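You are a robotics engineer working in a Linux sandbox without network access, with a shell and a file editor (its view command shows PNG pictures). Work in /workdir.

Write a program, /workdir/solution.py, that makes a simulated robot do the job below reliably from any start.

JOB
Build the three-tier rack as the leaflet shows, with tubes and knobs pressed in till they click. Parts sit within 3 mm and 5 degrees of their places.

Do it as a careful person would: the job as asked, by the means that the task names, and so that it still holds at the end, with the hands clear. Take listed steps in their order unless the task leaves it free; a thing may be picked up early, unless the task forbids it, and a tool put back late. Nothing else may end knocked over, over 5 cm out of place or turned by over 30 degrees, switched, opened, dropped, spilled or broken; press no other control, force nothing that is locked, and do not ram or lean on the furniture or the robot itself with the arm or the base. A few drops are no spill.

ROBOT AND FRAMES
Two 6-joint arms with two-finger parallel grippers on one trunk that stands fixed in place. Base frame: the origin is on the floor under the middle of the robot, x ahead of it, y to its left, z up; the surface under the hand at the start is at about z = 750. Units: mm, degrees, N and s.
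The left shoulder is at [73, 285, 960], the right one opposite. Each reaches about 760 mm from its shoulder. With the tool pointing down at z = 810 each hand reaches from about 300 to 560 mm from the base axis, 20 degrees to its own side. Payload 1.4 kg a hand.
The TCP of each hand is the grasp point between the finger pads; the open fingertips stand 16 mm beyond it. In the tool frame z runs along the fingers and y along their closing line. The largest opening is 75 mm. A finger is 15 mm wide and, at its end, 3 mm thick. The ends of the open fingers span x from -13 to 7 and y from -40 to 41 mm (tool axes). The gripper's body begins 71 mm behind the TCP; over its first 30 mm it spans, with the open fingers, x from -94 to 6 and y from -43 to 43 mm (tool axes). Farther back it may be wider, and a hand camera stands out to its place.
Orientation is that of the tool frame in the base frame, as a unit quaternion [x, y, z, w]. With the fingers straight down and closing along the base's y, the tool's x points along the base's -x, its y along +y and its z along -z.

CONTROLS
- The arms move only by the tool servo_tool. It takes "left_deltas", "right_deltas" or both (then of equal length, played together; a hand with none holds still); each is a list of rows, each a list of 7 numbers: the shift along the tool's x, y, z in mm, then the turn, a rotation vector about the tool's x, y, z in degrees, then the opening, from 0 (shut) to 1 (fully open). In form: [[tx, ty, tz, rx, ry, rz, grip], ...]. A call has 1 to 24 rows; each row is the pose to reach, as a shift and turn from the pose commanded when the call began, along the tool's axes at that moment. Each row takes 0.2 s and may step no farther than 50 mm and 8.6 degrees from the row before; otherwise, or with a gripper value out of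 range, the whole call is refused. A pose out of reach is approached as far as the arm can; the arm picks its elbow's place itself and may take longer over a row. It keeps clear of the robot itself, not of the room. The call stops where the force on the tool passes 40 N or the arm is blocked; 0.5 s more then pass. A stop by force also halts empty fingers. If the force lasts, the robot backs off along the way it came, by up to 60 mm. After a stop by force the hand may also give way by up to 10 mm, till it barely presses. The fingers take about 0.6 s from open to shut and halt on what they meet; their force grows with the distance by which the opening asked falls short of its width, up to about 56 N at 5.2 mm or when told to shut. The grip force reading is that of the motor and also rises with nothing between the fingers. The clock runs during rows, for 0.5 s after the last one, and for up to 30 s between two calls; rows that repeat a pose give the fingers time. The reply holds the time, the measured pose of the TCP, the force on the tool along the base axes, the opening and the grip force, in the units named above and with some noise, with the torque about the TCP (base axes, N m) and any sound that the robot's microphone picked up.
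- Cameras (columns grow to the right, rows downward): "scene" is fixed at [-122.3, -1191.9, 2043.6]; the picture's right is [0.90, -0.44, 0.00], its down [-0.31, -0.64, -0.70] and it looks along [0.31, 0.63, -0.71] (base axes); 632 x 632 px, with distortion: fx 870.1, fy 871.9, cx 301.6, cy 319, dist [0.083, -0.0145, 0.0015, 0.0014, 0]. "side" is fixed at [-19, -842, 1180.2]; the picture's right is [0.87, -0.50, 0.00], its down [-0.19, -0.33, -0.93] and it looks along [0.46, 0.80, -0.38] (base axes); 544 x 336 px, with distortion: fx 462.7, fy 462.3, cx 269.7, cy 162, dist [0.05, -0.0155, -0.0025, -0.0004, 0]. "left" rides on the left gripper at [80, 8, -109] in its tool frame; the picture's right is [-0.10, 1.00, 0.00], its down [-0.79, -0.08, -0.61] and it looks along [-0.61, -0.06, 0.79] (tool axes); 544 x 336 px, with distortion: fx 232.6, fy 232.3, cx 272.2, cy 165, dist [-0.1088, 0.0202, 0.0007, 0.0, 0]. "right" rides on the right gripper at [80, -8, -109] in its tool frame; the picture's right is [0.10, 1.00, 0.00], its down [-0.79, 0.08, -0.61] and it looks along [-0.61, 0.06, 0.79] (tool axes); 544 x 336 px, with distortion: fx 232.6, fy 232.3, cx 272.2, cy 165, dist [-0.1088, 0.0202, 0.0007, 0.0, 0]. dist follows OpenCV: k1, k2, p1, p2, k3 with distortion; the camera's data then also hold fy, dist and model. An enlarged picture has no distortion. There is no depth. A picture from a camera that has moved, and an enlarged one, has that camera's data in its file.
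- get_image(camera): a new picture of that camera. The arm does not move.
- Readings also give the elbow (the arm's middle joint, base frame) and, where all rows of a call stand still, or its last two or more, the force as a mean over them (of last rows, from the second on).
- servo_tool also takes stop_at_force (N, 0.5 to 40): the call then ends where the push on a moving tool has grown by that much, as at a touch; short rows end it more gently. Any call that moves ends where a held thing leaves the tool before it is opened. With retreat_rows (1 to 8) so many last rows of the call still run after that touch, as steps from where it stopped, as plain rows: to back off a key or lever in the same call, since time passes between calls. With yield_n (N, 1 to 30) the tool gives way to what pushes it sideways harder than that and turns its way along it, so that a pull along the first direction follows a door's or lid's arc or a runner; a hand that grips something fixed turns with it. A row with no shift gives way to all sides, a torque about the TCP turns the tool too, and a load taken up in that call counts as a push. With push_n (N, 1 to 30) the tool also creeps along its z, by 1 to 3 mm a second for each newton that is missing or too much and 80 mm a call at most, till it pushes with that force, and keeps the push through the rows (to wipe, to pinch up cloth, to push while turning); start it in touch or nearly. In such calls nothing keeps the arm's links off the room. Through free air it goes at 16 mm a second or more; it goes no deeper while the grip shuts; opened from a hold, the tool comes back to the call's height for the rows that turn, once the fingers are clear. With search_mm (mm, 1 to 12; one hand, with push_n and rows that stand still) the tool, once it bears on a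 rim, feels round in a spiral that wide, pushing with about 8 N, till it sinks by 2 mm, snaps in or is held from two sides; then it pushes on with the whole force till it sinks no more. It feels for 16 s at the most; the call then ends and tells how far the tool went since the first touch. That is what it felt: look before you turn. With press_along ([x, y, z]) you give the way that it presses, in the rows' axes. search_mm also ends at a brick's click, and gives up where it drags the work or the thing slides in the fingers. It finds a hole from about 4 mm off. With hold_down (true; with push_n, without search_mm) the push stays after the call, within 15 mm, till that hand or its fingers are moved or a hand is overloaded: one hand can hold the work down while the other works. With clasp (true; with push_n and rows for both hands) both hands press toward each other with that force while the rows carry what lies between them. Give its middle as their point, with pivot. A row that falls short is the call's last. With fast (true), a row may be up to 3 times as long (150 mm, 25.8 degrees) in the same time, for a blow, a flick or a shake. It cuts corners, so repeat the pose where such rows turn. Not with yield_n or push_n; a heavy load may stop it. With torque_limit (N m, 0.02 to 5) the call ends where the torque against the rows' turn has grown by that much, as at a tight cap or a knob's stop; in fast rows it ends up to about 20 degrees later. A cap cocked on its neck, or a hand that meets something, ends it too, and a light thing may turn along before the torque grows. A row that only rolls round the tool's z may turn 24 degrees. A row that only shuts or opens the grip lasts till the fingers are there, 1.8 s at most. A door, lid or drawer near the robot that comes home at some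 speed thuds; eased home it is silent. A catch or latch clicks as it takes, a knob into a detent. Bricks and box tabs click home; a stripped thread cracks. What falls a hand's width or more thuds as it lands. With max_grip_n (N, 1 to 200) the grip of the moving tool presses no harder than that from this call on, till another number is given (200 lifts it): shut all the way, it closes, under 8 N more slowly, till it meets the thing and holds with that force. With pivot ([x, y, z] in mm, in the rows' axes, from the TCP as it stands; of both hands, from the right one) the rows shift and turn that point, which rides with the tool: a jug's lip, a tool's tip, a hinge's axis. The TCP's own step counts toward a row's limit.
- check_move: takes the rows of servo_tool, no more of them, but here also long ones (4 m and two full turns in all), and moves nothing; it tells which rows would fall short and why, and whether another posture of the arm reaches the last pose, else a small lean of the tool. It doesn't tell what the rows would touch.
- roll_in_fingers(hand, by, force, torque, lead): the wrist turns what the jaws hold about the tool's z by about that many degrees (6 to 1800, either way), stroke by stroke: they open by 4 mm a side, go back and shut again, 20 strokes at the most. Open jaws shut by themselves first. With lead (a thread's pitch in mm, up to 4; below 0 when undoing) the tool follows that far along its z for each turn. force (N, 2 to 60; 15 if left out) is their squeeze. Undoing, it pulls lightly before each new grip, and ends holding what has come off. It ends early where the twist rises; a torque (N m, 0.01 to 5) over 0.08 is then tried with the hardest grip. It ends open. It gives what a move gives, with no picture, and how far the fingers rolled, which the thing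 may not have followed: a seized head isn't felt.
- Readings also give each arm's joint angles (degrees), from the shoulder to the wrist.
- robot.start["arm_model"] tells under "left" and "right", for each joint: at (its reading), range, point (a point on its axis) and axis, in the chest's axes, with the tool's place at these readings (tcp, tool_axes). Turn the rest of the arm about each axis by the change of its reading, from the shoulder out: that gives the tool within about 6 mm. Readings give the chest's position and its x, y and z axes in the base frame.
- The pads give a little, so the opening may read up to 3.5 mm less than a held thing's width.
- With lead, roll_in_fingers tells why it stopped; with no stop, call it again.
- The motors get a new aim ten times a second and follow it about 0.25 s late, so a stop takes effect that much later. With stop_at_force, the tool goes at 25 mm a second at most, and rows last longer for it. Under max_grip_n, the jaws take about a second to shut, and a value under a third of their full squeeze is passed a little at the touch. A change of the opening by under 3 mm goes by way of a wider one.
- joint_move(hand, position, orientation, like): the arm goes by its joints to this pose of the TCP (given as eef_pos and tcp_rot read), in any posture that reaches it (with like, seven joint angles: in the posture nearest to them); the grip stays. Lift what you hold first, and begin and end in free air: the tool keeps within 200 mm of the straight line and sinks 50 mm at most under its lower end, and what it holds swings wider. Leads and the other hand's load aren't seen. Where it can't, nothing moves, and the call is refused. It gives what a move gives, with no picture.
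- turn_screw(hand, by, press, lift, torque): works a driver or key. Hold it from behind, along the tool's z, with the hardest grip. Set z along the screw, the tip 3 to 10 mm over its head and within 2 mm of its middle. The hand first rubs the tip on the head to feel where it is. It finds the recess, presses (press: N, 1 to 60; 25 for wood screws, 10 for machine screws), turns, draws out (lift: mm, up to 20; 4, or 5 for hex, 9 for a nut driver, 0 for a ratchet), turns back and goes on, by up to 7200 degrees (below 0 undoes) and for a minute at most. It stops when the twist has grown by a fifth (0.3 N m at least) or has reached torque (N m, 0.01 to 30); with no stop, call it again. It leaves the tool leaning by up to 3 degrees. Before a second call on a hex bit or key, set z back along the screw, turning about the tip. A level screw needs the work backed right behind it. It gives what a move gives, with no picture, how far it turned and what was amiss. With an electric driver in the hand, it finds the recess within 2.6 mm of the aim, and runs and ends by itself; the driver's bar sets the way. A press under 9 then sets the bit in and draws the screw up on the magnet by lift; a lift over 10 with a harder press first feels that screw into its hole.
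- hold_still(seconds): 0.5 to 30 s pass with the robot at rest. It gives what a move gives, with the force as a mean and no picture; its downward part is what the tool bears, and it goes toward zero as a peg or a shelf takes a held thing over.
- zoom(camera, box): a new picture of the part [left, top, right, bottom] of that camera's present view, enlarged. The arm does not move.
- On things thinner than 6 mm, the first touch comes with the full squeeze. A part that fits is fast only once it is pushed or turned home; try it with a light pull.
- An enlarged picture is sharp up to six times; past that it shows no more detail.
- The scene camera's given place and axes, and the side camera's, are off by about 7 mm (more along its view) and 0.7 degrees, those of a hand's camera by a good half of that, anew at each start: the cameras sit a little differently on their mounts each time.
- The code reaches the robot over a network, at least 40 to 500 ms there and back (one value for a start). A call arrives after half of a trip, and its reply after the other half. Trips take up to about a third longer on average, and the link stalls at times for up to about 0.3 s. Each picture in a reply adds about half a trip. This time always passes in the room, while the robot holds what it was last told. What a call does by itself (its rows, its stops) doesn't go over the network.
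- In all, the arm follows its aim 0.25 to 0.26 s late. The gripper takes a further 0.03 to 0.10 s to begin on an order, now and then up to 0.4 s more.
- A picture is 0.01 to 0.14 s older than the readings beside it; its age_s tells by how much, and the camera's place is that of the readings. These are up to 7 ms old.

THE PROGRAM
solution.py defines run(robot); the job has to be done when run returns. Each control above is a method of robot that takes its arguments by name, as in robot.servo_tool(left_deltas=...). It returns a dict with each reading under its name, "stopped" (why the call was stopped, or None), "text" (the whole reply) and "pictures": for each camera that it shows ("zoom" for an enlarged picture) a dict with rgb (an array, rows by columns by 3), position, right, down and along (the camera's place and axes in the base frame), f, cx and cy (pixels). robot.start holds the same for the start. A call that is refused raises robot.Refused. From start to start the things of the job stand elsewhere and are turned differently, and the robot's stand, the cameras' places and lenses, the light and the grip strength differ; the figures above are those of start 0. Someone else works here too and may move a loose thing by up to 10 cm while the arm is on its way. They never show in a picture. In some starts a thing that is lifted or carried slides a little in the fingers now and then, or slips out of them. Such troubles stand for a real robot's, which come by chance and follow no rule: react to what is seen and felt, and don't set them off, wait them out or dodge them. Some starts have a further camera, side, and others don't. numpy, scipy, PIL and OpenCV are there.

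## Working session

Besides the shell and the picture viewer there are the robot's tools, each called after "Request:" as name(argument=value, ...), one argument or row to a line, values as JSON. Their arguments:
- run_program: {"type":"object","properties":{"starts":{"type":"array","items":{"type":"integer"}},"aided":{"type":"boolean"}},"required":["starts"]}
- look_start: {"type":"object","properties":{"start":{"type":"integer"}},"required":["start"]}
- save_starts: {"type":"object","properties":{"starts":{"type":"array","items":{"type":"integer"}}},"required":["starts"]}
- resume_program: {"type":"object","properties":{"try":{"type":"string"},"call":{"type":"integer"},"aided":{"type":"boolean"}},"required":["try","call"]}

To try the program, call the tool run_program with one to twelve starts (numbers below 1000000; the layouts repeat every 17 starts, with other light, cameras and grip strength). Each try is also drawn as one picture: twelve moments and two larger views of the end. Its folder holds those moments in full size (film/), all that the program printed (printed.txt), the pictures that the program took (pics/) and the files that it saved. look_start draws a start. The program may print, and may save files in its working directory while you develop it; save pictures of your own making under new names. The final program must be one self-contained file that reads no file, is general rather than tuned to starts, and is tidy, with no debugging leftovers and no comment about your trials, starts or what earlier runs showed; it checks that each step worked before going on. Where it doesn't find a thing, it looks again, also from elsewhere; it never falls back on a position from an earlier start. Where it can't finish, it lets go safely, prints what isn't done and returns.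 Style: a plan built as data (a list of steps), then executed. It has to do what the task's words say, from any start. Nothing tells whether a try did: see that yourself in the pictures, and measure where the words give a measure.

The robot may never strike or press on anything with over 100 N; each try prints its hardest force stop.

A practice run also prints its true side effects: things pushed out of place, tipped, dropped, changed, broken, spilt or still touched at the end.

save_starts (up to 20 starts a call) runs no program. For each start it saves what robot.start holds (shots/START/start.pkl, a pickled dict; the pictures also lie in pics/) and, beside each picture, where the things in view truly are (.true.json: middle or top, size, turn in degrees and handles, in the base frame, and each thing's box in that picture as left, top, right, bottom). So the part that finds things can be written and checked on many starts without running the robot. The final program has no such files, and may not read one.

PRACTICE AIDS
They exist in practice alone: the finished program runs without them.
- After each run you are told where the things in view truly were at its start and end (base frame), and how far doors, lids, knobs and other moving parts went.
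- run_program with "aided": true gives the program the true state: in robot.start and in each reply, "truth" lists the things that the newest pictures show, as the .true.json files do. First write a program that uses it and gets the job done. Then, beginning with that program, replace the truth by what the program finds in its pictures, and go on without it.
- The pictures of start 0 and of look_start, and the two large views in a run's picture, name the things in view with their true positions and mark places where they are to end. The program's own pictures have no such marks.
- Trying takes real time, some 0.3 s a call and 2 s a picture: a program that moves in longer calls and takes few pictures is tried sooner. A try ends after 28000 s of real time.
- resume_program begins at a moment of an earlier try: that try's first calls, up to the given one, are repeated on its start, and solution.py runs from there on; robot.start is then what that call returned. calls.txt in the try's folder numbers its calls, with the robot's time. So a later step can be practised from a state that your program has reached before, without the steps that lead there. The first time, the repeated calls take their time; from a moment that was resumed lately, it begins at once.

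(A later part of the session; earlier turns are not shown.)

```bash
cd /workdir; cat src/e_arm.py src/f_room.py
```

```text
# ---------------------------------------------------------------- moving an arm

FULL_OPENING = 75.0
STIFFNESS = np.array([80, 80, 80, 10, 10, 10.0])          # N m / rad
FRICTION_LAG = np.array([0.27, 0.7, 0.4, 0.5, 0.43, 0.33])  # degrees by which a moving joint trails its command
RUN_UP = np.array([1.0, 1.5, 1.2, 1.4, 1.4, 1.4])
JOINT_DOUBT = spread(0.2, 0.1, 0.1, 0.15, 0.15, 0.15)
BIAS_DOUBT = np.array([1.2, 0.6, 0.7, 2.8, 2.8, 2.8])
FOOTING_DOUBT = np.array([3.5, 3.0, 2.0, 0.4, 0.6, 0.01])


def camera_pose(picture):
    left, _, right = np.linalg.svd(np.array([picture["right"], picture["down"], picture["along"]]).T)
    return make_pose(left @ right, picture["position"])


class Arm:
    """One arm. Joint angles and poses are the true ones; bias is what the readings lack."""

    def __init__(self, robot, name):
        self.robot, self.name, self.side = robot, name, 1 if name == "left" else -1
        self.bias, self.calibrated = np.zeros(6), False
        self.footing = np.eye(4)                # how the arm's base is off
        self.correction = np.eye(4)             # that, and what the last look found amiss in this posture
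        self.way, self.trim = np.ones(6), np.zeros(6)
        self.hand, self.held, self.grasp, self.heard = Node(np.eye(4), None), None, None, False
        self.grip, self.balance, self.setbacks = FULL_OPENING, None, []
        picture = robot.start["pictures"].get(name) or robot.get_image(camera=name)["pictures"][name]
        self.lens = Lens(picture)
        self.read(robot.start)
        self.nominal_mount = self.mount = inv(self.hand.pose) @ camera_pose(picture)
        self.aim, self.command = self.q, None

    # ---- readings

    def read(self, reply):
        """Take the joint angles from a reply; its pose of the tool makes them finer."""
        angles = np.delete(np.array(reply[self.name + "_joint angles"], float), 2)
        pose = make_pose(Rotation.from_quat(reply[self.name + "_tcp_rot"]).as_matrix(), reply[self.name + "_eef_pos"])
        rates = jacobian(self.side, angles)
        weighted = rates.T / np.array([0.1, 0.1, 0.1, 0.05, 0.05, 0.05]) ** 2
        error = offset(pose, forward(self.side, angles))
        self.opening = float(reply[self.name + "_opening"])
        self.note(angles + np.linalg.solve(weighted @ rates + np.eye(6) / 0.035 ** 2, weighted @ error))

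    def note(self, reading):
        self.reading, self.q = reading, reading + self.bias
        rates = jacobian(self.side, self.q)
        doubt = JOINT_DOUBT if self.calibrated else spread(*BIAS_DOUBT)
        self.hand.pose = self.pose_at(self.q)
        self.hand.cov = rates @ doubt @ rates.T + spread(1.2, 1.2, 1.2, 0.2, 0.2, 0.2)

    def pose_at(self, q):
        return self.correction @ forward(self.side, q)

    def reach(self, pose):
        return inverse(self.side, inv(self.correction) @ pose)

    def joints(self, pose):
        q = self.reach(pose)
        if q is None or joint_room(q - self.bias) < 0:
            raise Trouble(f"the {self.name} hand cannot reach that far")
        return q

    def trust_look(self):
        self.correction = self.hand.pose @ inv(forward(self.side, self.q))

    def forget_look(self):
        self.correction, self.trim = self.footing, np.zeros(6)
        self.note(self.reading)

    @contextlib.contextmanager
    def heading_for(self, pose):
        """Note a pose of the tool at which, or on the way to which, something goes wrong."""
        self.forget_look()
        try:
            yield
        except Trouble:
            self.setbacks.append(pose)
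            raise

    def setbacks_near(self, pose):
        return sum(norm(change[:3]) < 25 and norm(change[3:]) < 25 for other in self.setbacks for change in [offset(other, pose)])

    def solids(self):
        return [(solid, self.hand.pose @ pose) for solid, pose in gripper_solids(self.opening)]

    def photograph(self, points=None):
        """A picture of the whole view, or enlarged on these points."""
        if points is None:
            picture = self.robot.get_image(camera=self.name)["pictures"][self.name]
        else:
            size = self.lens.size
            pixels = np.clip(self.lens.pixels(apply(inv(self.hand.pose @ self.mount), points)), 0, size)
            half = size / 2 * np.clip((np.ptp(pixels, axis=0) / size).max(), 1 / 5.5, 0.9)
            middle = np.clip((pixels.min(0) + pixels.max(0)) / 2, half, size - half)
            frame = [int(round(v)) for v in (*(middle - half), *(middle + half))]
            picture = self.robot.zoom(camera=self.name, box=frame)["pictures"]["zoom"]
        reading = inverse(self.side, camera_pose(picture) @ inv(self.nominal_mount))
        self.note(self.reading if reading is None else reading)
        return picture

    # ---- commands

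    def take_command(self):
        """Give the arm an absolute command where it stands, so that the next rows start from a known pose."""
        self.command, self.aim = self.reading, self.q
        pose = forward(self.side, self.command)
        self.read(self.robot.joint_move(hand=self.name, position=pose[:3, 3].tolist(),
                                        orientation=Rotation.from_matrix(pose[:3, :3]).as_quat().tolist(),
                                        like=np.insert(self.command, 2, 0).tolist()))

    def give(self, q, force, point):
        """How far the joints give when the tool exerts this force at this point."""
        wrench = np.r_[force, np.cross(point - self.pose_at(q)[:3, 3], force) * RAD]
        return jacobian(self.side, q).T @ wrench / (1000 * STIFFNESS * RAD ** 2)

    def command_for(self, q):
        command = q - self.bias + FRICTION_LAG * self.way + self.trim
        if self.held:
            middle = apply(self.pose_at(q) @ self.held.pose, self.held.shape.middle)
            command += self.give(q, self.held.kind.weight * UP, middle)
        return command

    def send(self, commands):
        """Play joint commands, one a row, as calls of servo_tool."""
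        if self.command is None:
            self.take_command()
        commands = list(commands)
        while commands:
            base, rows, last = inv(forward(self.side, self.command)), [], self.command
            while commands and len(rows) < 24:
                row = offset(base @ forward(self.side, commands[0]), np.eye(4))
                step = row - (rows[-1] if rows else 0)
                if norm(row[3:]) > 120:
                    break
                if norm(step[:3]) > 48 or norm(step[3:]) > 8.2:
                    commands.insert(0, (last + commands[0]) / 2)
                else:
                    rows.append(row)
                    last = commands.pop(0)
            if not rows:
                commands.insert(0, (last + commands[0]) / 2)
                continue
            grip = min(1.0, self.grip / FULL_OPENING)
            reply = self.robot.servo_tool(**{self.name + "_deltas": [[*row.tolist(), grip] for row in rows]})
            self.command = last
            self.read(reply)
            self.heard |= "snap" in str(reply.get("heard"))
            if reply["stopped"]:
                self.command, self.aim = None, self.q
                raise Trouble(reply["stopped"])

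    def follow(self, path, pace=40.0, hold=0):
        """Go through joint postures at about pace mm a row, easing in and out, and ahead of the joints' friction."""
        path = np.array([self.aim, *path])
        lengths = [max(norm(d[:3]) / pace, norm(d[3:]) / min(7, pace / 2), 1e-6)
                   for a, b in zip(path, path[1:]) for d in [jacobian(self.side, (a + b) / 2) @ (b - a)]]
        marks = np.r_[0, np.cumsum(lengths)]
        count = math.ceil(marks[-1]) + (2 if marks[-1] > 1.5 else 0)
        speeds = np.minimum(np.minimum(np.arange(1, count + 1) / 2, np.arange(count, 0, -1) / 3), 1)
        commands, turned_at = [], path[0].copy()
        for mark in np.cumsum(speeds) / speeds.sum() * marks[-1]:
            q = np.array([np.interp(mark, marks, column) for column in path.T])
            turned_at = np.where((q - turned_at) * self.way > 0, q, turned_at)
            self.way = np.where((q - turned_at) * self.way < -0.12, -self.way, self.way)
            commands.append(self.command_for(q))
        self.send(commands + commands[-1:] * hold)
        self.aim = path[-1]

    def line(self, start, end):
        change = offset(end, start)
        count = math.ceil(norm(change[:3]) / 15 + 1e-6)
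        return [self.joints(nudge(start, change * k / count)) for k in range(1, count + 1)]

    def slide(self, *poses, pace=12.0):
        """Go to each pose in a straight line."""
        poses = [self.pose_at(self.aim), *poses]
        self.follow([q for a, b in zip(poses, poses[1:]) for q in self.line(a, b)], pace)

    def miss(self):
        """From where the tool is to where it was sent."""
        return offset(self.pose_at(self.aim), self.hand.pose)

    def settle(self, tolerance):
        """Work off what friction and sag have left."""
        for _ in range(3):
            if norm(self.miss()[:3]) < tolerance:
                return
            error = self.aim - self.q
            off = np.abs(error) > 0.1
            same = np.sign(error) == self.way
            self.trim += np.where(off & same, error, np.where(off, 0.3 * error, 0))
            self.way = np.where(off, np.sign(error), self.way)
            self.send([self.command_for(self.aim)] * 2)

    def run_up(self, pose, rise=12.0):
        """Come to a pose from above, each joint always from the same side, which makes friction repeat."""
        q = self.joints(pose)
        back = self.joints(move(z=rise) @ pose) - q
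        back[[0, 4, 5]] = -1e-3
        start = q + np.sign(back) * np.maximum(np.abs(back), RUN_UP * min(1, rise / 12))
        here = self.pose_at(self.aim)
        self.follow([self.joints(move(z=max(0, pose[2, 3] + rise / 2 - here[2, 3])) @ here), start, start], 14)
        self.follow([q], 5)
        self.trim += 0.7 * np.clip(self.aim - self.q, -1.5, 1.5)

    def sink(self, direction, depth):
        """Go on from a run-up by this shift, with no joint starting or turning back for any other reason."""
        pose = self.pose_at(self.q)
        steps = [self.joints(move(*direction * d) @ pose) - self.q for d in np.linspace(0, depth, math.ceil(depth / 2.5) + 1)[1:]]
        self.aim = self.aim + steps[-1]
        self.send([self.command + step for step in steps])

    def push(self, force, point):
        """Press at a point where the tool stands, winding up each joint by just what it will give."""
        command = self.reading + self.give(self.q, force, point)
        self.send(np.linspace(self.command, command, 5)[[1, 2, 3, 4, 4]])

    def relax(self):
        """Stay where the tool is and take the force off."""
        self.aim = self.q
        if self.command is None:
            self.take_command()
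        self.send(np.linspace(self.command, self.reading, 4)[1:])

    def rise(self, height):
        """Go straight up by this much, or as far as the arm can."""
        start = self.pose_at(self.aim)
        for z in np.arange(height, 0, -5):
            q = self.reach(move(z=z) @ start)
            if q is not None and joint_room(q - self.bias) > 1:
                return self.slide(move(z=z) @ start)

    # ---- holding

    def set_grip(self, opening):
        self.grip = opening
        if self.command is None:
            self.take_command()
        self.send([self.command] * 2)

    def take(self, part, grasp):
        """Shut the fingers on a part. Says whether they met something of its width."""
        tool, self.grasp = part.world() @ grasp.pose, grasp
        self.set_grip(0)
        if not self.holds():
            self.set_grip(grasp.opening)
            return False
        slip = offset(inv(tool) @ self.hand.pose, np.eye(4)) * [1, 0, 1, 0, 1, 0]
        part.set_held(self.hand, inv(grasp.pose @ nudge(np.eye(4), slip)))
        self.held = part
        self.relax()
        return True

    def holds(self):
        return 0.35 * self.grasp.width < self.opening < self.grasp.width + 2.5

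    def check_hold(self):
        if not self.holds():
            raise Trouble(f"the {self.held.kind.name} slipped out of the fingers")

    def hold(self):
        """The grasp as it is now."""
        return self.grasp._replace(pose=inv(self.held.pose))

    def load(self):
        return self.held and (self.held.shape, self.held.pose)

    def let_go(self):
        self.relax()
        part, self.held = self.held, None
        part.set_loose(part.world())
        self.set_grip(self.grasp.release)


# ---------------------------------------------------------------- keeping clear of things

HAND_SPHERES = np.array([(-44, 0, -125, 50), (-44, 0, -80, 68), (-20, 0, -40, 50), (0, 0, 0, 28), (45, 0, -135, 25),
                         (92, 0, -124, 30)], float)
TUCKED = [(240, 1000, 25), (330, 1060, 32), (330, 1130, 45), (420, 1110, 45)]   # out from the arm's base, height, lean
ROOMY = 18.0
LEVERS = np.array([7, 7, 6, 4.5, 4, 3])     # mm by which a degree of each joint moves the hand


def posture(side, inward, out, height, lean):
    """Joint angles with the tool in the arm's own plane, which is turned inward by so many degrees."""
    heading = -side * inward
    return inverse(side, move(*(arm_base(side)[:2] + out * rz(heading)[:2, 0]), height) @ pointing(heading, lean))


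def arm_spheres(side, q):
    """Spheres (x, y, z, radius) round the links, and round the hand."""
    frames = chain(side, q)
    shoulder, elbow, wrist, roll = (frame[:3, 3] for frame in frames[1:5])
    centres = np.vstack([np.linspace(shoulder, elbow, 4), np.linspace(elbow, wrist, 5)[1:], roll])
    return (np.c_[centres, [55] * 7 + [60, 68]],
            np.c_[apply(frames[-1], HAND_SPHERES[:, :3]), HAND_SPHERES[:, 3]])


def sphere_gap(some, others):
    return (norm(some[:, None, :3] - others[None, :, :3]) - some[:, None, 3] - others[None, :, 3]).min()


def solid_gap(solid, points):
    """A lower bound of the distance from each point to the solid."""
    return (points @ solid.planes[:, :3].T + solid.planes[:, 3]).max(1)


def furniture(block_places):
    """What stands round the work, as solids to keep out of, for the block of tubes at any of these places."""
    trolley = box((52, 500), (705, 1400), (TABLE, 1500))
    leaflet = box((120, 500), (105, 545), (TABLE,)) + box((275, 500), (105, 545), (TABLE + 310,))
    laundry = box((-15, 500), (-600, -180), (TABLE, TABLE + 150))
    return [Solid([np.add(corner, (*place, 0)) for corner in corners for place in block_places])
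            for corners in (trolley, leaflet, laundry)]


class Room(namedtuple("Room", "cloud floor furniture bystander")):
    """Obstacles: a cloud of points over a floor, the furniture, and the spheres of an arm that stands by."""

    def bounds_gap(self, points):
        """Distance to the floor, to the furniture and to the robot's own stand."""
        x, z = points[:, 0], points[:, 2]
        return min((z - self.floor).min(), np.maximum(x - 115, z - 1010).min(),
                   *(solid_gap(solid, points).min() for solid in self.furniture))

    def clearance(self, arm, q, opening, load=None):
        """The least distance of the hand from anything; load is (shape, pose in the tool frame)."""
        tool = arm.pose_at(q)
        pieces = gripper_solids(opening)
        links, hand = arm_spheres(arm.side, q)
        gaps = [40.0, self.bounds_gap(apply(tool, np.vstack([apply(pose, solid.skin) for solid, pose in pieces])))]
        gaps += [(solid_gap(solid, links[:, :3]) - links[:, 3]).min() for solid in self.furniture]
        if load:
            pieces.append((load[0].bounds, load[1]))
            gaps.append(self.bounds_gap(apply(tool @ load[1], load[0].bounds.skin)))
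        if self.bystander is not None:
            gaps.append(sphere_gap(np.vstack([links, hand]), self.bystander) - 10)
            if load:
                centres = apply(inv(tool @ load[1]), self.bystander[:, :3])
                gaps.append((solid_gap(load[0].bounds, centres) - self.bystander[:, 3]).min() - 10)
        local = apply(inv(tool), self.cloud)
        local = local[(local * local).sum(1) < 270 ** 2]
        for solid, pose in pieces:
            rays = local - apply(pose, solid.middle)
            near = local[(rays * rays).sum(1) < (solid.radius + 30) ** 2]
            if len(near):
                gaps.append(solid_gap(solid, apply(inv(pose), near)).min())
        tall = self.cloud[self.cloud[:, 2] > links[5:, 2].min() - 100][::3]
        if len(tall):
            gaps.append(sphere_gap(links[5:], np.c_[tall, np.zeros(len(tall))]))
        return min(gaps)

    def route(self, arm, goal, opening, load):
        """A short and clear way to a posture, or None."""
        ends, chance = [arm.aim, goal], np.random.default_rng(0)
        tight = [self.clearance(arm, q, opening, load) for q in ends]

        def clear(q):
            need = min([ROOMY] + [gap - 2 + 0.12 * norm((q - end) * LEVERS) for gap, end in zip(tight, ends)])
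            return self.clearance(arm, q, opening, load) >= need

        stops, legs = list(ends), {}
        for batch in waypoints(arm.side, ends, chance):
            stops += [q for q in batch if joint_room(q) > 2 and clear(q)]
            cost = norm((np.array(stops)[:, None] - stops) * LEVERS) + 25
            while len(legs) < 1500:
                for (i, j), passable in legs.items():
                    cost[i, j] = cost[j, i] = cost[i, j] * passable
                onward, way = dijkstra(cost, indices=1, return_predecessors=True)[1], [0]
                while way[-1] not in (1, -9999):
                    way.append(onward[way[-1]])
                if way[-1] != 1:
                    break
                for i, j in zip(way, way[1:]):
                    if (i, j) not in legs:
                        between = np.linspace(stops[i], stops[j], int(cost[i, j] / 15) + 2)[1:-1]
                        legs[i, j] = all(clear(q) for q in chance.permutation(between))
                if all(legs[leg] for leg in zip(way, way[1:])):
                    return [stops[i] for i in way[1:]]
        return None


def waypoints(side, ends, chance):
    """Batches of postures to go by: first the ends raised or drawn in, then ever more at random."""
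    raised = [inverse(side, move(z=rise) @ forward(side, q)) for q in ends for rise in (35, 80, 130)]
    yield raised + [np.r_[q[0], posture(side, 0, *tuck)[1:4], wrist]
                    for q in ends for tuck in TUCKED for wrist in (q[4:], (90, 0))]
    low, high = np.min(ends, 0) - 30, np.max(ends, 0) + 30
    for _ in range(5):
        planes = [posture(side, 0, *chance.uniform((150, 880, 0), (520, 1250, 80))) for _ in range(30)]
        batch = [np.r_[q[0], plane[1:4], q[4:]] for plane in planes if plane is not None for q in [chance.uniform(low, high)]]
        yield batch + [q + chance.normal(size=6) * size / LEVERS for q in ends for size in np.linspace(15, 90, 12)]


def strain(q):
    """How awkward a posture is; infinite where it can't be taken."""
    room = joint_room(q)
    if room < 5:
        return math.inf
    return ((q[4] - 90) / 40) ** 2 + (q[5] / 75) ** 2 + (max(0, 16 - room) / 9) ** 2 + (max(0, q[0] - 62) / 6) ** 2
```

```bash
cd /workdir; cat src/g_bench.py
```

```text
# ---------------------------------------------------------------- the bench: what stands where, and looking for it

LOOSE_DRIFT = spread(2, 2, 1, 0.3, 0.3, 1.2)
RACK_DRIFT = spread(1.5, 1.5, 0.4, 0.15, 0.15, 0.8)
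HELD_DRIFT = spread(1.5, 0.3, 1.5, 0.5, 1.2, 0.5)
SEATED_DOUBT = spread(0.4, 0.4, 0.4, 0.3, 0.3, 0.3)
SURVEY = [(8, 260, 985, -4), (52, 240, 985, -4), (36, 420, 985, 9), (-4, 420, 985, 12), (-36, 340, 985, 2),
          (-35, 180, 985, -8)]   # inward, out, height, lean
PARKED = (-15, 240, 1000, 25)
BENCH, MAP_CELL = ((160, 730), (-560, 720)), 5
GOOD_FIT, SURE_FIT = 0.48, 0.63
WIDER_SEARCHES = [(1, 1, 0), (11, 0, 0), (11, 0, 7), (11, 0, -7), (11, 1, 0), (11, 0, 15), (11, 0, -15), (11, 2, 0),
                  (11, 0, 25), (11, 0, -25)]   # added drift, rank of the match to start from, turn

Rating = namedtuple("Rating", "merit quality states")   # of a fit; the merit is less the farther it is from what was expected


class Part(Node):
    """A part that is loose, held by a hand, or seated on a tray."""

    def __init__(self, kind, pose):
        self.kind, self.shape = kind, kind.shape
        self.set_loose(pose)

    def set_loose(self, pose):
        self.pose, self.parent, self.seat = pose, None, None
        self.cov, self.drift = spread(7, 7, 5, self.kind.wobble, self.kind.wobble, 5), LOOSE_DRIFT

    def set_held(self, hand, pose):
        """In the fingers it can slide and turn about the grasp point."""
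        lever = np.eye(6)
        lever[:3, 3:] = np.cross(np.eye(3), pose[:3, 3]).T * RAD
        self.pose, self.parent, self.seat = pose, hand, None
        self.drift = lever @ HELD_DRIFT @ lever.T
        self.cov = 3 * self.drift

    def set_seated(self, goal):
        self.pose, self.parent, self.seat = goal.pose, goal.tray, goal
        self.cov, self.drift = SEATED_DOUBT, 0.0

    def swivel(self, angle):
        """Turn it about the fingers' closing line if it is held, or else about the vertical."""
        self.pose = ry(angle) @ self.pose if self.parent else nudge(self.pose, [0, 0, 0, 0, 0, angle])

    def upright(self):
        return self.world()[2, 2] > 0.9

    def middle(self):
        return apply(self.world(), self.shape.middle)

    def corners(self, margin=0.0):
        corners = self.shape.bounds.corners
        return apply(self.world(), corners + margin * np.sign(corners - self.shape.middle))

    def bottom(self):
        return apply(self.world(), self.shape.corners)[:, 2].min()

    @property
    def sunk_to(self):
        """A tube that stands loose has its stub hidden in the block."""
        return self.pose[2, 3] - 1 if self.kind is TUBE and self.parent is None and self.upright() else -math.inf


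def grid(xs, ys, cell, heights):
    return np.array(np.meshgrid(np.arange(*xs, cell), np.arange(*ys, cell), heights), float).reshape(3, -1).T


class Bench:
    def __init__(self, robot):
        self.arms = [Arm(robot, "left"), Arm(robot, "right")]
        self.parts, self.lost, self.fixtures, self.space = [], [], np.zeros((0, 3)), None
        self.floor = TABLE + 115    # nothing is known below this till the bench has been surveyed
        self.furniture = furniture(box((470, 540), (-355, -145)))

    def other(self, arm):
        return self.arms[arm is self.arms[0]]

    def room(self, without=(), bystander=None):
        clouds = [apply(p.world(), p.shape.cloud) for p in self.parts if p not in without]
        spheres = bystander and np.vstack(arm_spheres(bystander.side, bystander.q))
        return Room(np.vstack([self.fixtures, *clouds]), self.floor, self.furniture, spheres)

    # ---- getting about

    def travel(self, arm, goal):
        """Go to a posture by a clear way; the other arm is sent aside if it is in the way."""
        arm.forget_look()
        load, opening = arm.load(), arm.opening if arm.held else max(arm.opening, arm.grip)
        for last_try in (False, True):
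            room = self.room([arm.held], self.other(arm))
            in_the_way = Room(room.cloud[:0], 0, [], room.bystander).clearance(arm, goal, opening, load) < 10
            way = None if in_the_way and not last_try else room.route(arm, goal, opening, load)
            if way:
                return arm.follow(way, 30 if arm.held else 42)
            if last_try or norm(goal - posture(arm.side, *PARKED)) < 1:
                raise Trouble(f"there is no clear way for the {arm.name} hand")
            self.park(self.other(arm))

    def park(self, arm):
        goal = posture(arm.side, *PARKED)
        if np.abs(goal - arm.aim).max() > 1:
            self.travel(arm, goal)

    # ---- looking

    def view(self, arm, points=None):
        picture = arm.photograph(points)
        grippers = arm.solids()[:5] + self.other(arm).solids()
        view = View(picture, arm.hand, arm.mount, grippers, None if points is None else arm.balance)
        if points is None:
            arm.balance = (arm.balance[0] if arm.balance else view.cast, view.grey)
        return view

    def fit(self, views, *groups, helpers=()):
        """Fit groups of parts to the views, and say whether each group is recognised.

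        Unless they are plainly where they were expected, the best of several wider searches counts.
        """
        parts = [*itertools.chain(*groups), *helpers]
        movers = list(dict.fromkeys(part.lineage()[-1] if part.seat else part for part in parts))
        first = Fit(views, parts, self.parts)

        def rate(fit):
            quality = min(fit.quality(*group) for group in groups)
            return Rating(quality - np.clip(0.012 * (first.surprise() - 4), 0, 0.1), quality, snapshot(fit.nodes))

        best = rate(first)
        if best.quality > SURE_FIT and first.surprise() < 4:
            return True
        for widen, rank, turn in WIDER_SEARCHES:
            restore(first.before)
            for mover in movers:
                mover.cov = mover.cov + widen * mover.drift
            movers[0].swivel(turn)
            rating = rate(Fit(views, parts, self.parts, rank))
            if rating.merit > best.merit + 0.02:
                best = rating
            elif best.quality > SURE_FIT and rating.merit > best.merit - 0.02:
                break
        restore(best.states if best.quality > GOOD_FIT else first.before)
        return best.quality > GOOD_FIT

    def discover(self, arm, view, kind, postures, places, count):
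        """New parts of a kind in a whole view, each confirmed in an enlarged picture."""
        def convincing(view, part, turns, least):
            start, results = snapshot([part, arm.hand]), []
            for turn in turns:
                restore(start)
                part.pose = part.pose @ turn
                fit = Fit([view], [part], self.parts + found)
                results.append((fit.quality(part) * (fit.shown(part) > 0.55), snapshot(fit.nodes)))
            quality, best = max(results, key=lambda result: result[0])
            restore(best)
            return quality > least and colour_share(view, part) > 0.4 and self.plausible(part, found)

        found = []
        for _, pose in sightings(view, kind, postures, places, 2 * count + 6):
            part, hand = Part(kind, pose), snapshot([arm.hand])
            if len(found) < count and self.plausible(part, found) and convincing(view, part, [np.eye(4)], 0.25):
                restore(hand)
                part.set_loose(part.pose)
                if convincing(self.view(arm, part.corners(14)), part, kind.lookalikes, 0.5 + 3 / kind.shape.radius):
                    found.append(part)
            restore(hand)
        return found

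    def plausible(self, part, others):
        """Whether a part can be there: on the bench, and not in the place of another."""
        grounded = -9 < part.bottom() - TABLE < 30 or not all(arm.calibrated for arm in self.arms)
        return grounded and not any(norm(p.middle() - part.middle()) < min(0.9 * p.shape.radius, part.shape.radius, 30)
                                    for p in self.parts + others)

    def missing(self, kind):
        return kind.count - sum(part.kind is kind for part in self.parts)

    def scan(self, arm, kinds, around=None):
        """Take one whole picture and note the parts in it that are still missing."""
        view = self.view(arm)
        centre, reach = (view.pose()[:2, 3], 400) if around is None else (around[:2], 140)
        for kind in kinds:
            if self.missing(kind):
                places = grid(*BENCH, kind.cell, TABLE + 4)
                places = places[norm(places[:, :2] - centre) < reach]
                self.parts += self.discover(arm, view, kind, kind.standing(), places, self.missing(kind))
        view.hand, view.contours = Node(arm.hand.pose, arm.hand.cov), None
        return view

    def tour(self, arms, turn=0):
        """Take each arm through the survey postures, turned by so many degrees; yields the arm at each."""
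        for arm in arms:
            for inward, out, height, lean in SURVEY:
                choices = [posture(arm.side, inward + turn, out - back, height + rise, lean + rise / 4)
                           for rise in (0, 50, 100) for back in (0, 30, 60, 90)]
                clear = (q for q in choices if joint_room(q) > 1 and self.room().clearance(arm, q, FULL_OPENING) > ROOMY)
                if (q := next(clear, None)) is not None:
                    self.travel(arm, q)
                    yield arm
            self.park(arm)

    def search(self, kinds, turns=(0, -14, 14)):
        """Look about till nothing of these kinds is missing."""
        for turn in turns:
            stops = self.tour(self.arms, turn)
            while any(self.missing(kind) for kind in kinds) and (arm := next(stops, None)):
                self.scan(arm, kinds)

    def lose(self, part):
        self.parts.remove(part)
        self.lost.append(part)

    def locate(self, arm, part):
        """Measure a loose part from where the hand is. If it has gone, look for it round about."""
        if self.fit([self.view(arm, part.corners(16))], [part]):
            return part
        self.lose(part)
        before = list(self.parts)
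        self.scan(arm, [part.kind], part.middle())
        found = [p for p in self.parts if p not in before]
        if not found:
            raise Trouble(f"the {part.kind.name} is not where it was")
        return found[0]

    # ---- calibration

    def calibrate(self):
        """Find each camera's place from its own fingers, and the joints' bias from views of the green tray."""
        for arm in self.arms:
            self.find_mount(arm, self.view(arm))
        self.park(self.arms[1])
        for _ in range(4):
            try:
                return self.find_bias()
            except Trouble as trouble:
                print("Calibrating again:", trouble)
                self.parts = []
        raise Trouble("the arms could not be calibrated")

    def find_mount(self, arm, view):
        fingers = Node(np.eye(4), spread(4, 4, 4, 0.3, 0.3, 0.3), parent=Node(np.eye(4), np.eye(6) * 1e-6))
        fingers.shape, fingers.sunk_to = fingers_shape(arm.opening), -math.inf
        view.hand, view.mount, view.grippers = fingers.parent, arm.nominal_mount, []
        if Fit([view], [fingers]).quality(fingers) > 0.6:
            arm.mount = inv(fingers.pose) @ arm.nominal_mount

    def varied_postures(self, arm, target, count):
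        """Postures as unlike each other as may be, from which the camera sees the target clear of the fingers."""
        heading, sight = bearing(target - arm_base(arm.side)), (arm.mount @ rx(19))[:3, 2]
        choices = []
        for turn, lean, roll, distance in itertools.product((0, -25, 25, -50, 50), (15, 0, 30), (0, -20, 20), (300, 350)):
            axes = pointing(heading + turn, lean) @ rx(roll)
            tool = move(*(target - apply(axes, arm.mount[:3, 3] + distance * sight))) @ axes
            q = inverse(arm.side, tool)
            if strain(q) < 3 and self.room().clearance(arm, q, FULL_OPENING) > ROOMY:
                choices.append(q)
        chosen = choices[:1]
        while len(chosen) < min(count, len(choices)):
            chosen.append(max(choices, key=lambda q: min(norm(q - other) for other in chosen)))
        return chosen[:1] + sorted(chosen[1:], key=lambda q: q[5])

    def find_bias(self):
        """The left arm looks first and last, which shows that the tray has stayed where it was."""
        self.scan(self.arms[0], [GREEN])
        self.search([GREEN])
        if self.missing(GREEN):
            raise Trouble("the green tray is nowhere to be seen")
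        sights = []
        for arm, share in zip([*self.arms, self.arms[0]], (slice(5), slice(6), slice(-1, None))):
            self.park(self.other(arm))
            for q in self.varied_postures(arm, self.parts[0].middle(), 6)[share]:
                self.travel(arm, q)
                if not any(a is arm for a, _, _ in sights):
                    self.find_mount(arm, self.view(arm, apply(arm.hand.pose, box((7,), (-55, 55), (-35, 25)))))
                self.parts[0].cov = spread(7, 7, 7, 2.5, 2.5, 2.5)
                tray = self.locate(arm, self.parts[0])
                sights.append((arm, arm.reading, inv(arm.hand.pose) @ tray.pose))
                misfits = self.solve_bias(sights, tray)
        if not all(arm.calibrated for arm in self.arms) or (misfits > 5).sum() > 1 or misfits[-1] > 5:
            raise Trouble("the views of the green tray disagree")

    def solve_bias(self, sights, tray):
        """Set biases and footings so that all sights agree on one tray, level on the table. Gives their misfits."""
        posts, doubt = [(*post, 0) for post in POSTS], np.r_[np.tile(np.r_[BIAS_DOUBT, FOOTING_DOUBT], 2), [100] * 6]

        def unpack(x):
            return {arm: (own[:6], nudge(base, own[6:]) @ inv(base)) for arm, own in zip(self.arms, x[:24].reshape(2, 12))
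                    for base in [move(*arm_base(arm.side))]}

        def misfits(x):
            pose, errors, result = nudge(tray.pose, x[24:]), unpack(x), []
            for arm, reading, seen in sights:
                world = errors[arm][1] @ forward(arm.side, reading + errors[arm][0]) @ seen
                twin = pose if world[:3, 0] @ pose[:3, 0] > 0 else pose @ rz(180)
                shift, turn = np.split(offset(world, twin), 2)
                result.append(np.r_[shift, 4 * turn])
            return np.array(result), apply(pose, posts)[:, 2] - TABLE - GREEN.stand

        def residuals(scaled):
            scatter, heights = misfits(scaled * doubt)
            scatter /= (1 + (norm(scatter)[:, None] / 3) ** 2) ** 0.3
            return np.r_[scatter.ravel(), np.arctan(heights / 2) * 8, scaled]

        x = least_squares(residuals, np.zeros(30), x_scale="jac", ftol=1e-4).x * doubt
        scatter = misfits(x)[0]
        tray.pose = nudge(tray.pose, x[24:])
        for arm, (bias, footing) in unpack(x).items():
            arm.aim, arm.bias, arm.footing = arm.aim + bias - arm.bias, bias, footing
            arm.calibrated = sum(a is arm for a, _, _ in sights) >= 4
            arm.forget_look()
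        return norm(scatter)

    # ---- the survey

    def survey(self):
        """Find all parts, what they stand in, and the bare table."""
        views = []
        for arm in self.tour(self.arms[::-1]):
            views.append(self.scan(arm, KINDS))
            if not self.missing(TUBE):
                self.furniture = furniture([np.mean([p.pose[:2, 3] for p in self.parts if p.kind is TUBE], 0)])
        self.search(KINDS, turns=(-14,))
        self.floor = TABLE + 55
        self.note_stands()
        self.map_table(views)

    def note_stands(self):
        """The tubes stand in a block and each divider in a holder."""
        stands = {TUBE: ((-82, 25), (-28, 29), 0), DIVIDER: ((-20, 21), (-9, 10), 11)}
        tops = [grid(*stands[part.kind][:2], 6, stands[part.kind][2]) + part.pose[:3, 3]
                for part in self.parts if part.kind in stands]
        tops = np.vstack([self.fixtures, *tops])
        self.fixtures = tops[np.unique(np.round(tops[:, :2] / 6), axis=0, return_index=True)[1]]

    def map_table(self, views):
        """For each point of the table, the distance to the nearest one that is not bare or just under a loose part."""
        points = grid(*BENCH, MAP_CELL, TABLE)
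        votes = np.zeros(len(points))
        for view in views:
            pixels = view.project(points)
            clear = view.clear_of([(part.shape.bounds, part.world()) for part in self.parts] + view.grippers)
            verdict = sample(clear * (2 * view.likeness(TABLE_COLOUR) - 1), pixels[None].astype(np.float32))[0]
            votes += verdict * view.lens.covers(pixels) * (norm(points[:, :2] - view.pose()[:2, 3]) < 400)
        for part in self.parts:
            if part.bottom() < TABLE + 5 and part.kind in (GREEN, CUP, KNOB):
                votes += 0.3 * (solid_gap(part.shape.bounds, apply(inv(part.world()), points)) < 45)
        bare = cv2.medianBlur((votes > 0.2).astype(np.uint8).reshape(-1, len(range(*BENCH[0], MAP_CELL))), 5)
        self.space = MAP_CELL * cv2.distanceTransform(np.pad(bare, 1), cv2.DIST_L2, 5)[1:-1, 1:-1]

    def bare_around(self, points):
        """How far the bare table extends round each of these points."""
        cells = np.rint((points[..., :2] - [BENCH[0][0], BENCH[1][0]]) / MAP_CELL).astype(int)
        columns, rows = np.moveaxis(np.clip(cells, 0, np.array(self.space.shape[::-1]) - 1), -1, 0)
        return self.space[rows, columns]
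```

```bash
cd /workdir; cat src/h_plan.py src/i_fitting.py
```

```text
# ---------------------------------------------------------------- choosing grasps, places and viewpoints

HOVER = 65.0        # height from which a part is measured, and to which it is lifted
APPROACH = 25.0     # gap at which a part arrives over its seat
HANDY, AWKWARD, LOST_CAUSE = 6.0, 9.0, 30.0     # costs of a move

Option = namedtuple("Option", "cost part arm grasp goal")


class Goal(namedtuple("Goal", "pose tray")):
    """Where a part is to go: a pose in the frame of a tray, or on the bare table if there is no tray."""

    def world(self):
        return self.tray.world() @ self.pose if self.tray else self.pose

    def over(self, kind, gap, aside=0.0):
        """The pose of a part whose entry points are this far over their place."""
        return self.world() @ move(-aside, 0, kind.depth + gap)

    def arrival(self, kind):
        return self.over(kind, APPROACH, 1.8 * kind.aside) if self.tray else move(z=HOVER) @ self.pose

    def end(self, kind):
        """Its pose, and the shift from there to where a part arrives."""
        return self.world(), np.rint(self.arrival(kind) - self.world())[:3, 3]


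def excess(value, limit, unit):
    return (np.maximum(value - limit, 0) / unit) ** 2


def by_cost(options):
    return min(filter(None, options), key=lambda option: option.cost, default=None)


def cheapest(choices, surcharge):
    """The best of (cost, ...) choices once a surcharge is added, which is only worked out for the promising ones."""
    best = (math.inf,)
    for cost, *rest in sorted(choices, key=lambda choice: choice[0]):
        if cost >= best[0]:
            break
        cost += surcharge(*rest)
        if cost < best[0]:
            best = (cost, *rest)
    return best if best[0] < math.inf else None


def remembered(function):
    """Spare a function of (arm, tool pose, numbers) from working the same case twice."""
    results = {}

    def recall(arm, tool, *numbers):
        key = (arm, np.rint(tool * 50).astype(int).tobytes(), numbers)
        if key not in results:
            results[key] = function(arm, tool, *numbers)
        return results[key]
    return recall


class Planner:
    """Weighs the ways to move one part by how strained the arm is and how crowded the hand."""

    def __init__(self, part, room):
        self.part, self.room = part, room._replace(floor=TABLE + 8)
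        self.effort, self.crowding = remembered(self.effort), remembered(self.crowding)

    def effort(self, arm, tool, *lift):
        worst = strain(arm.reach(tool))
        for shift in {lift, (0, 0, lift[2])} if worst < math.inf else ():
            worst = max(worst, strain(arm.reach(move(*shift) @ tool)))
        return worst if worst == math.inf else worst + excess(tool[0, 3], 600, 60) + 3 * arm.setbacks_near(tool)

    def crowding(self, arm, tool, opening, *lift):
        gap = math.inf
        for share in (0, 1 / 3, 1):
            q = arm.reach(move(*np.multiply(lift, share)) @ tool)
            gap = min(gap, -1 if q is None else self.room.clearance(arm, q, opening))
            if gap < 1.5:
                return math.inf
        return excess(14, gap, 5)

    def holds(self, arms, goals=None):
        """The pairs (arm, grasp) that can take the part where it is, or let it go at one of the goals."""
        kind = self.part.kind
        holds = [(arm, arm.hold()) for arm in arms if arm.held is self.part and not goals]
        ends = [goal.end(kind) for goal in goals or [Goal(self.part.world(), None)]]
        return holds or [(arm, grasp) for arm, grasp in itertools.product(arms, kind.grasps)
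                         if any(self.effort(arm, pose @ grasp.pose, *lift) < math.inf for pose, lift in ends)]

    def best(self, holds, start, goals, roughly=False):
        """The best option from a start (None if the part is in hand) to one of the goals, or None."""
        ends, choices = [(goal, *goal.end(self.part.kind)) for goal in goals], []
        for arm, grasp in holds:
            cost = grasp.cost + (0 if start is None else self.effort(arm, start @ grasp.pose, 0, 0, HOVER))
            if cost < math.inf:
                choices += [(cost + self.effort(arm, pose @ grasp.pose, *lift), arm, grasp, goal, pose, lift)
                            for goal, pose, lift in ends]

        def surcharge(arm, grasp, _, pose, lift):
            cost = 0 if start is None else self.crowding(arm, start @ grasp.pose, grasp.opening, 0, 0, HOVER)
            return cost if cost == math.inf else cost + self.crowding(arm, pose @ grasp.pose, grasp.release, *lift)

        best = cheapest(choices, (lambda *_: 0) if roughly else surcharge)
        return best and Option(best[0], self.part, *best[1:4])

    def direct(self, arms, goals):
        """The best way straight to one of the goals, with the part as it stands or as it is held."""
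        return self.best(self.holds(arms), self.start(), goals)

    def start(self):
        return None if self.part.parent else self.part.world()

    def detour(self, arms, places, later, goals):
        """The best way to one of these places on the table, counting in how the later planner can go on to the goals."""
        kind, holds, later_holds = self.part.kind, self.holds(arms), later.holds(arms, goals)

        def weigh(rest, roughly=False):
            option = self.best(holds, self.start(), [Goal(rest @ twin, None) for twin in kind.twins()], roughly)
            onward = option and later.best(later_holds, rest, goals, roughly)
            return option and option._replace(cost=option.cost / 2 + (onward.cost if onward else LOST_CAUSE))

        rests = [move(*place) @ move(z=kind.stand) @ rz(angle) for place in places for angle in range(0, kind.period or 1, 30)]
        best = None
        for rough in sorted(filter(None, (weigh(rest, True) for rest in rests)), key=lambda option: option.cost)[:60]:
            if best is None or rough.cost < best.cost - 0.5:
                best = by_cost([best, weigh(rough.goal.pose)])
        return best


def rack_cloud(site, knobs=True):
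    """Points all over the rack as it will stand."""
    trays = [apply(site @ move(z=tier * TIER), tray.shape.cloud) for tier, tray in enumerate(TRAYS)]
    pegs = [apply(site @ move(z=tier * TIER) @ seat, kind.shape.cloud)
            for tier, kind in enumerate([TUBE, TUBE] + [KNOB] * knobs) for seat in kind.seats]
    return np.vstack(trays + pegs)


def seat_goals(kind, tray, taken=()):
    """For each free seat the goals that fill it. Pegs begin far from the right arm; cups near it, where only it reaches."""
    free = [seat for seat in kind.seats if all(norm(seat[:3, 3] - part.pose[:3, 3]) > 10 for part in taken)]
    free.sort(key=lambda seat: norm((tray.world() @ seat)[:2, 3] - arm_base(-1)[:2]), reverse=kind is not CUP)
    return [[Goal(seat @ twin, tray) for twin in kind.twins()] for seat in free]


def top_tray(site):
    return Node(site @ move(z=2 * TIER), None)


def choose_site(bench, tray):
    """The place for the green tray: on bare table, broadside to the right arm, in reach of both and clear of other parts."""
    sites = [move(*place) @ rz(yaw) for place in grid((250, 441), (-150, 221), 10, TABLE + GREEN.stand)
             for yaw in range(0, 180, 15)]
    sites = np.array([tray.world()] + sites)
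    posts, outline = (np.einsum("sij,pj->spi", sites, np.c_[points, np.zeros(len(points)), np.ones(len(points))])
                      for points in (POSTS, list(itertools.product(np.linspace(-90, 90, 9), (-48, 0, 48)))))
    bare = bench.bare_around(outline).min(1)
    cost = excess(28, bare, 8) + 50 * (bare < 14) + 1.0 * (np.arange(len(sites)) > 0)
    rays = sites[:, :2, 3] - arm_base(-1)[:2]
    cost += excess(np.arcsin(np.abs((rays * sites[:, :2, 0]).sum(1)) / norm(rays)) / RAD, 10, 14)
    for arm, unit in zip(bench.arms, (50, 28)):
        cost += excess(norm(posts[..., :2] - arm_base(arm.side)[:2]).max(1), 460, unit)
    for part in bench.parts:
        if part is not tray:
            rays = apply(part.world(), part.shape.corners[::max(1, len(part.shape.corners) // 30)]) - sites[:, None, :3, 3]
            local = np.einsum("spi,sij->spj", rays, sites[:, :3, :2])
            gap = norm(np.maximum(np.abs(local) - [97, 55], 0)).min(1)
            cost += np.minimum(excess(60, gap, 25), 1.5) if part.kind in (CUP, KNOB) else excess(70, gap, 22)
    empty = Room(np.zeros((0, 3)), TABLE, [], None)
    dividers = [Planner(part, empty) for part in bench.parts if part.kind is DIVIDER]

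    def surcharge(site):
        """The top tier is the farthest reach, and a divider cannot be put down to be gripped anew."""
        cup = Planner(Part(CUP, site), empty._replace(cloud=rack_cloud(site)))
        options = [cup.best(cup.holds(bench.arms, goals), None, goals) for goals in seat_goals(CUP, top_tray(site))]
        options += [divider.direct(bench.arms, *seat_goals(DIVIDER, top_tray(site))) for divider in dividers]
        return max(option.cost if option else LOST_CAUSE for option in options) / 2

    return cheapest([(cost[i], sites[i]) for i in np.argsort(cost)[:200]], surcharge)[1]


def free_places(bench, part, cloud):
    """Places on the bare table with room for a part, well apart from each other, the roomiest first."""
    places = grid((230, 621), (-450, 600), 15, TABLE)
    size = norm(part.shape.corners[:, :2] - part.shape.middle[:2]).max()
    places = places[bench.bare_around(places) > size + 8]
    gaps = KDTree(cloud[:, :2]).query(places[:, :2])[0] - size
    chosen = []
    for i in np.argsort(-np.minimum(gaps, 70) + np.abs(places[:, :2] - (400, 0)) @ (0.1, 0.05)):
        if gaps[i] > 20 and all(norm(places[i] - place) > 45 for place in chosen):
            chosen.append(places[i])
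    return chosen


def viewpoint(bench, watcher, worker, postures, points, screens):
    """A posture from which the watcher sees these points across the worker's own line of sight, or None."""
    target, eye = points.mean(0), (worker.hand.pose @ worker.mount)[:3, 3]
    heading = bearing(target - arm_base(watcher.side))
    room = bench.room()._replace(bystander=np.vstack([spheres for q in postures for spheres in arm_spheres(worker.side, q)]))
    screens = screens + worker.solids()
    choices = []
    for turn, lean, aside, over in itertools.product(range(-80, 81, 20), range(-14, 59, 12), (0, -20, 20, -38, 38), (20, 6)):
        axes, sight = pointing(heading + turn, lean), (watcher.mount @ rx(over) @ ry(aside))[:3, 2]
        ray = apply(axes, sight)
        across = angle_between(ray * [1, 1, 0], (target - eye) * [1, 1, 0])
        cost = ((across - 90) / 35) ** 2 + abs(aside) / 50 + ((angle_between(ray, -UP) - 52) / 16) ** 2 + (20 - over) / 30
        for distance in (220, 260, 300, 350, 410):
            q = watcher.reach(move(*(target - apply(axes, watcher.mount[:3, 3] + distance * sight))) @ axes)
            if strain(q) < 5:
                choices.append((cost + 0.5 * strain(q) + distance / 80 + norm(q - watcher.aim) / 150, q))

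    def surcharge(q):
        if room.clearance(watcher, q, watcher.opening) < 25:
            return math.inf
        tool = watcher.pose_at(q)
        own = [(solid, tool @ pose) for solid, pose in gripper_solids(watcher.opening)[:5]]
        unseen = ~watcher.lens.covers(watcher.lens.pixels(apply(inv(tool @ watcher.mount), points)), 12)
        return 8 * (unseen | hidden(points, (tool @ watcher.mount)[:3, 3], screens + own, -3)).mean()

    best = cheapest(choices, surcharge)


# ---------------------------------------------------------------- putting a part into its seat

PRESS_FORCES = (7, 11, 15, 19, 24, 29)
DITHER = [(0, 0), (0, 0), (-0.6, 0), (0.6, 0), (0, 0.6), (0, -0.6)]


class Fitting:
    """One go at seating the part in an arm's hand, with the other hand's camera watching from the side if it can."""

    def __init__(self, bench, arm, goal):
        self.bench, self.arm, self.goal = bench, arm, goal
        self.part, self.kind = arm.held, arm.held.kind
        self.eyes, self.aim = [arm], np.zeros(2)

    def tool(self, gap, aside=0.0):
        """The tool's pose that has the entry points this far over where they are aimed."""
        return self.goal.over(self.kind, gap, aside) @ move(*self.aim) @ inv(self.part.pose)

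    def watch(self):
        """Measure the part against its seat. Gives how far each entry point is from where it has to end."""
        bench, part, kind, tray = self.bench, self.part, self.kind, self.goal.tray
        pegs = [p for p in bench.parts if p.parent is tray and p.kind is TUBE and kind in TRAYS]
        around = apply(self.goal.world(), kind.entry[:, None] + box(*[(-28, 28)] * 3)).reshape(-1, 3)
        views = [bench.view(arm, np.vstack([part.corners(10), around])) for arm in self.eyes]
        if not bench.fit(views, [part], pegs or [tray], helpers=[tray] * bool(pegs)):
            raise Trouble(f"the {kind.name} and its seat are not both to be seen")
        for arm in self.eyes:
            arm.trust_look()
        return apply(inv(self.goal.world()) @ part.world(), kind.entry) - kind.entry

    def arrive(self):
        bench, arm, kind, watcher = self.bench, self.arm, self.kind, self.bench.other(self.arm)
        bench.travel(arm, arm.joints(self.goal.arrival(kind) @ inv(self.part.pose)))
        arm.check_hold()
        points = np.vstack([apply(self.goal.over(kind, gap), kind.entry) for gap in (0, 6, 14, 25)])
        screens = solids_of(p for p in bench.parts if p not in (self.part, self.goal.tray) and not (kind in TRAYS and p.seat))
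        watcher.forget_look()
        place = viewpoint(bench, watcher, arm, [arm.q, arm.joints(self.tool(-kind.depth))], points, screens)
        if place is None:
            bench.park(watcher)
        else:
            bench.travel(watcher, place)
            self.eyes = bench.arms
        self.watch()

    def line_up(self):
        """Bring the entry points just over their place, correcting by sight. Gives their height."""
        kind = self.kind
        for tries in range(5):
            self.arm.run_up(self.tool(4, kind.aside))
            error = self.watch()
            if (np.abs(error[:, :2] + [kind.aside, 0] - self.aim) < (0.8 + 0.15 * tries) * kind.leeway).all():
                break
        return error[:, 2].mean()

    def enter(self):
        """Lower it gently. Where it rests on an edge instead, aim the other way next time."""
        arm, kind = self.arm, self.kind
        for dither in DITHER:
            self.aim = np.clip(self.aim + dither, -2, 2)
            height, probe = self.line_up(), min(12, 0.55 * kind.depth)
            arm.heard = False
            if kind.aside:
                arm.slide(self.tool(4, -2), self.tool(-probe, -1), pace=3)
            else:
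                arm.sink(-self.goal.world()[:3, 2], height - kind.depth + probe)
            error = self.watch()
            if error[:, 2].max() < kind.depth - 2.5:
                return
            self.aim -= 0.6 * error[:, :2].mean(0)
            arm.slide(self.tool(6), pace=5)
        raise Trouble(f"the {kind.name} does not go in")

    def press(self):
        """Push ever harder till the click is heard, and say whether it was."""
        arm, kind = self.arm, self.kind
        arm.slide(self.tool(-kind.depth), pace=4)
        for force in PRESS_FORCES:
            if arm.heard or (self.tool(-kind.depth) - arm.hand.pose)[2, 3] > 4:
                break
            arm.push(-force * self.goal.world()[:3, 2], apply(self.part.world(), kind.entry[0]))
        arm.relax()
        return arm.heard

    def press_home(self):
        """Without a click the fingertips may have come down on the post, so it is gripped higher for a second try."""
        arm = self.arm
        if self.press():
            return
        self.watch()
        arm.let_go()
        arm.slide(move(z=3.5) @ self.part.world() @ arm.grasp.pose, pace=3)
        arm.settle(1.0)
        if not arm.take(self.part, arm.grasp):
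            raise Trouble(f"the fingers did not close on the {self.kind.name}")
        self.watch()
        if not self.press():
            raise Trouble(f"the {self.kind.name} did not click")

    def lower_home(self):
        for tries in range(3):
            self.arm.slide(self.tool(-self.kind.depth - 2), pace=4)
            height = self.watch()[:, 2].max()
            if height < 2 + tries:
                return
        if height > 5:
            raise Trouble(f"the {self.kind.name} does not go all the way in")

    def verify(self):
        """Measure the part once it has been let go. If it is not in its place it counts as loose."""
        part = self.part
        part.set_seated(self.goal)
        part.cov = spread(1.5, 1.5, 1.5, 1.5, 1.5, 1.5)
        try:
            self.watch()
            change = offset(part.pose, self.goal.pose)
            if not part.kind.clicks and (norm(change[:3]) > 2.5 or norm(change[3:]) > 4.5):
                raise Trouble(f"the {part.kind.name} does not sit in its place")
        except Trouble:
            if not part.kind.clicks:
                part.set_loose(part.world())
                raise

    def run(self):
        with self.arm.heading_for(self.goal.world() @ inv(self.part.pose)):
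            self.arrive()
            self.enter()
            (self.press_home if self.kind.clicks else self.lower_home)()
        self.arm.let_go()
        self.arm.rise(45)
        self.verify()
```

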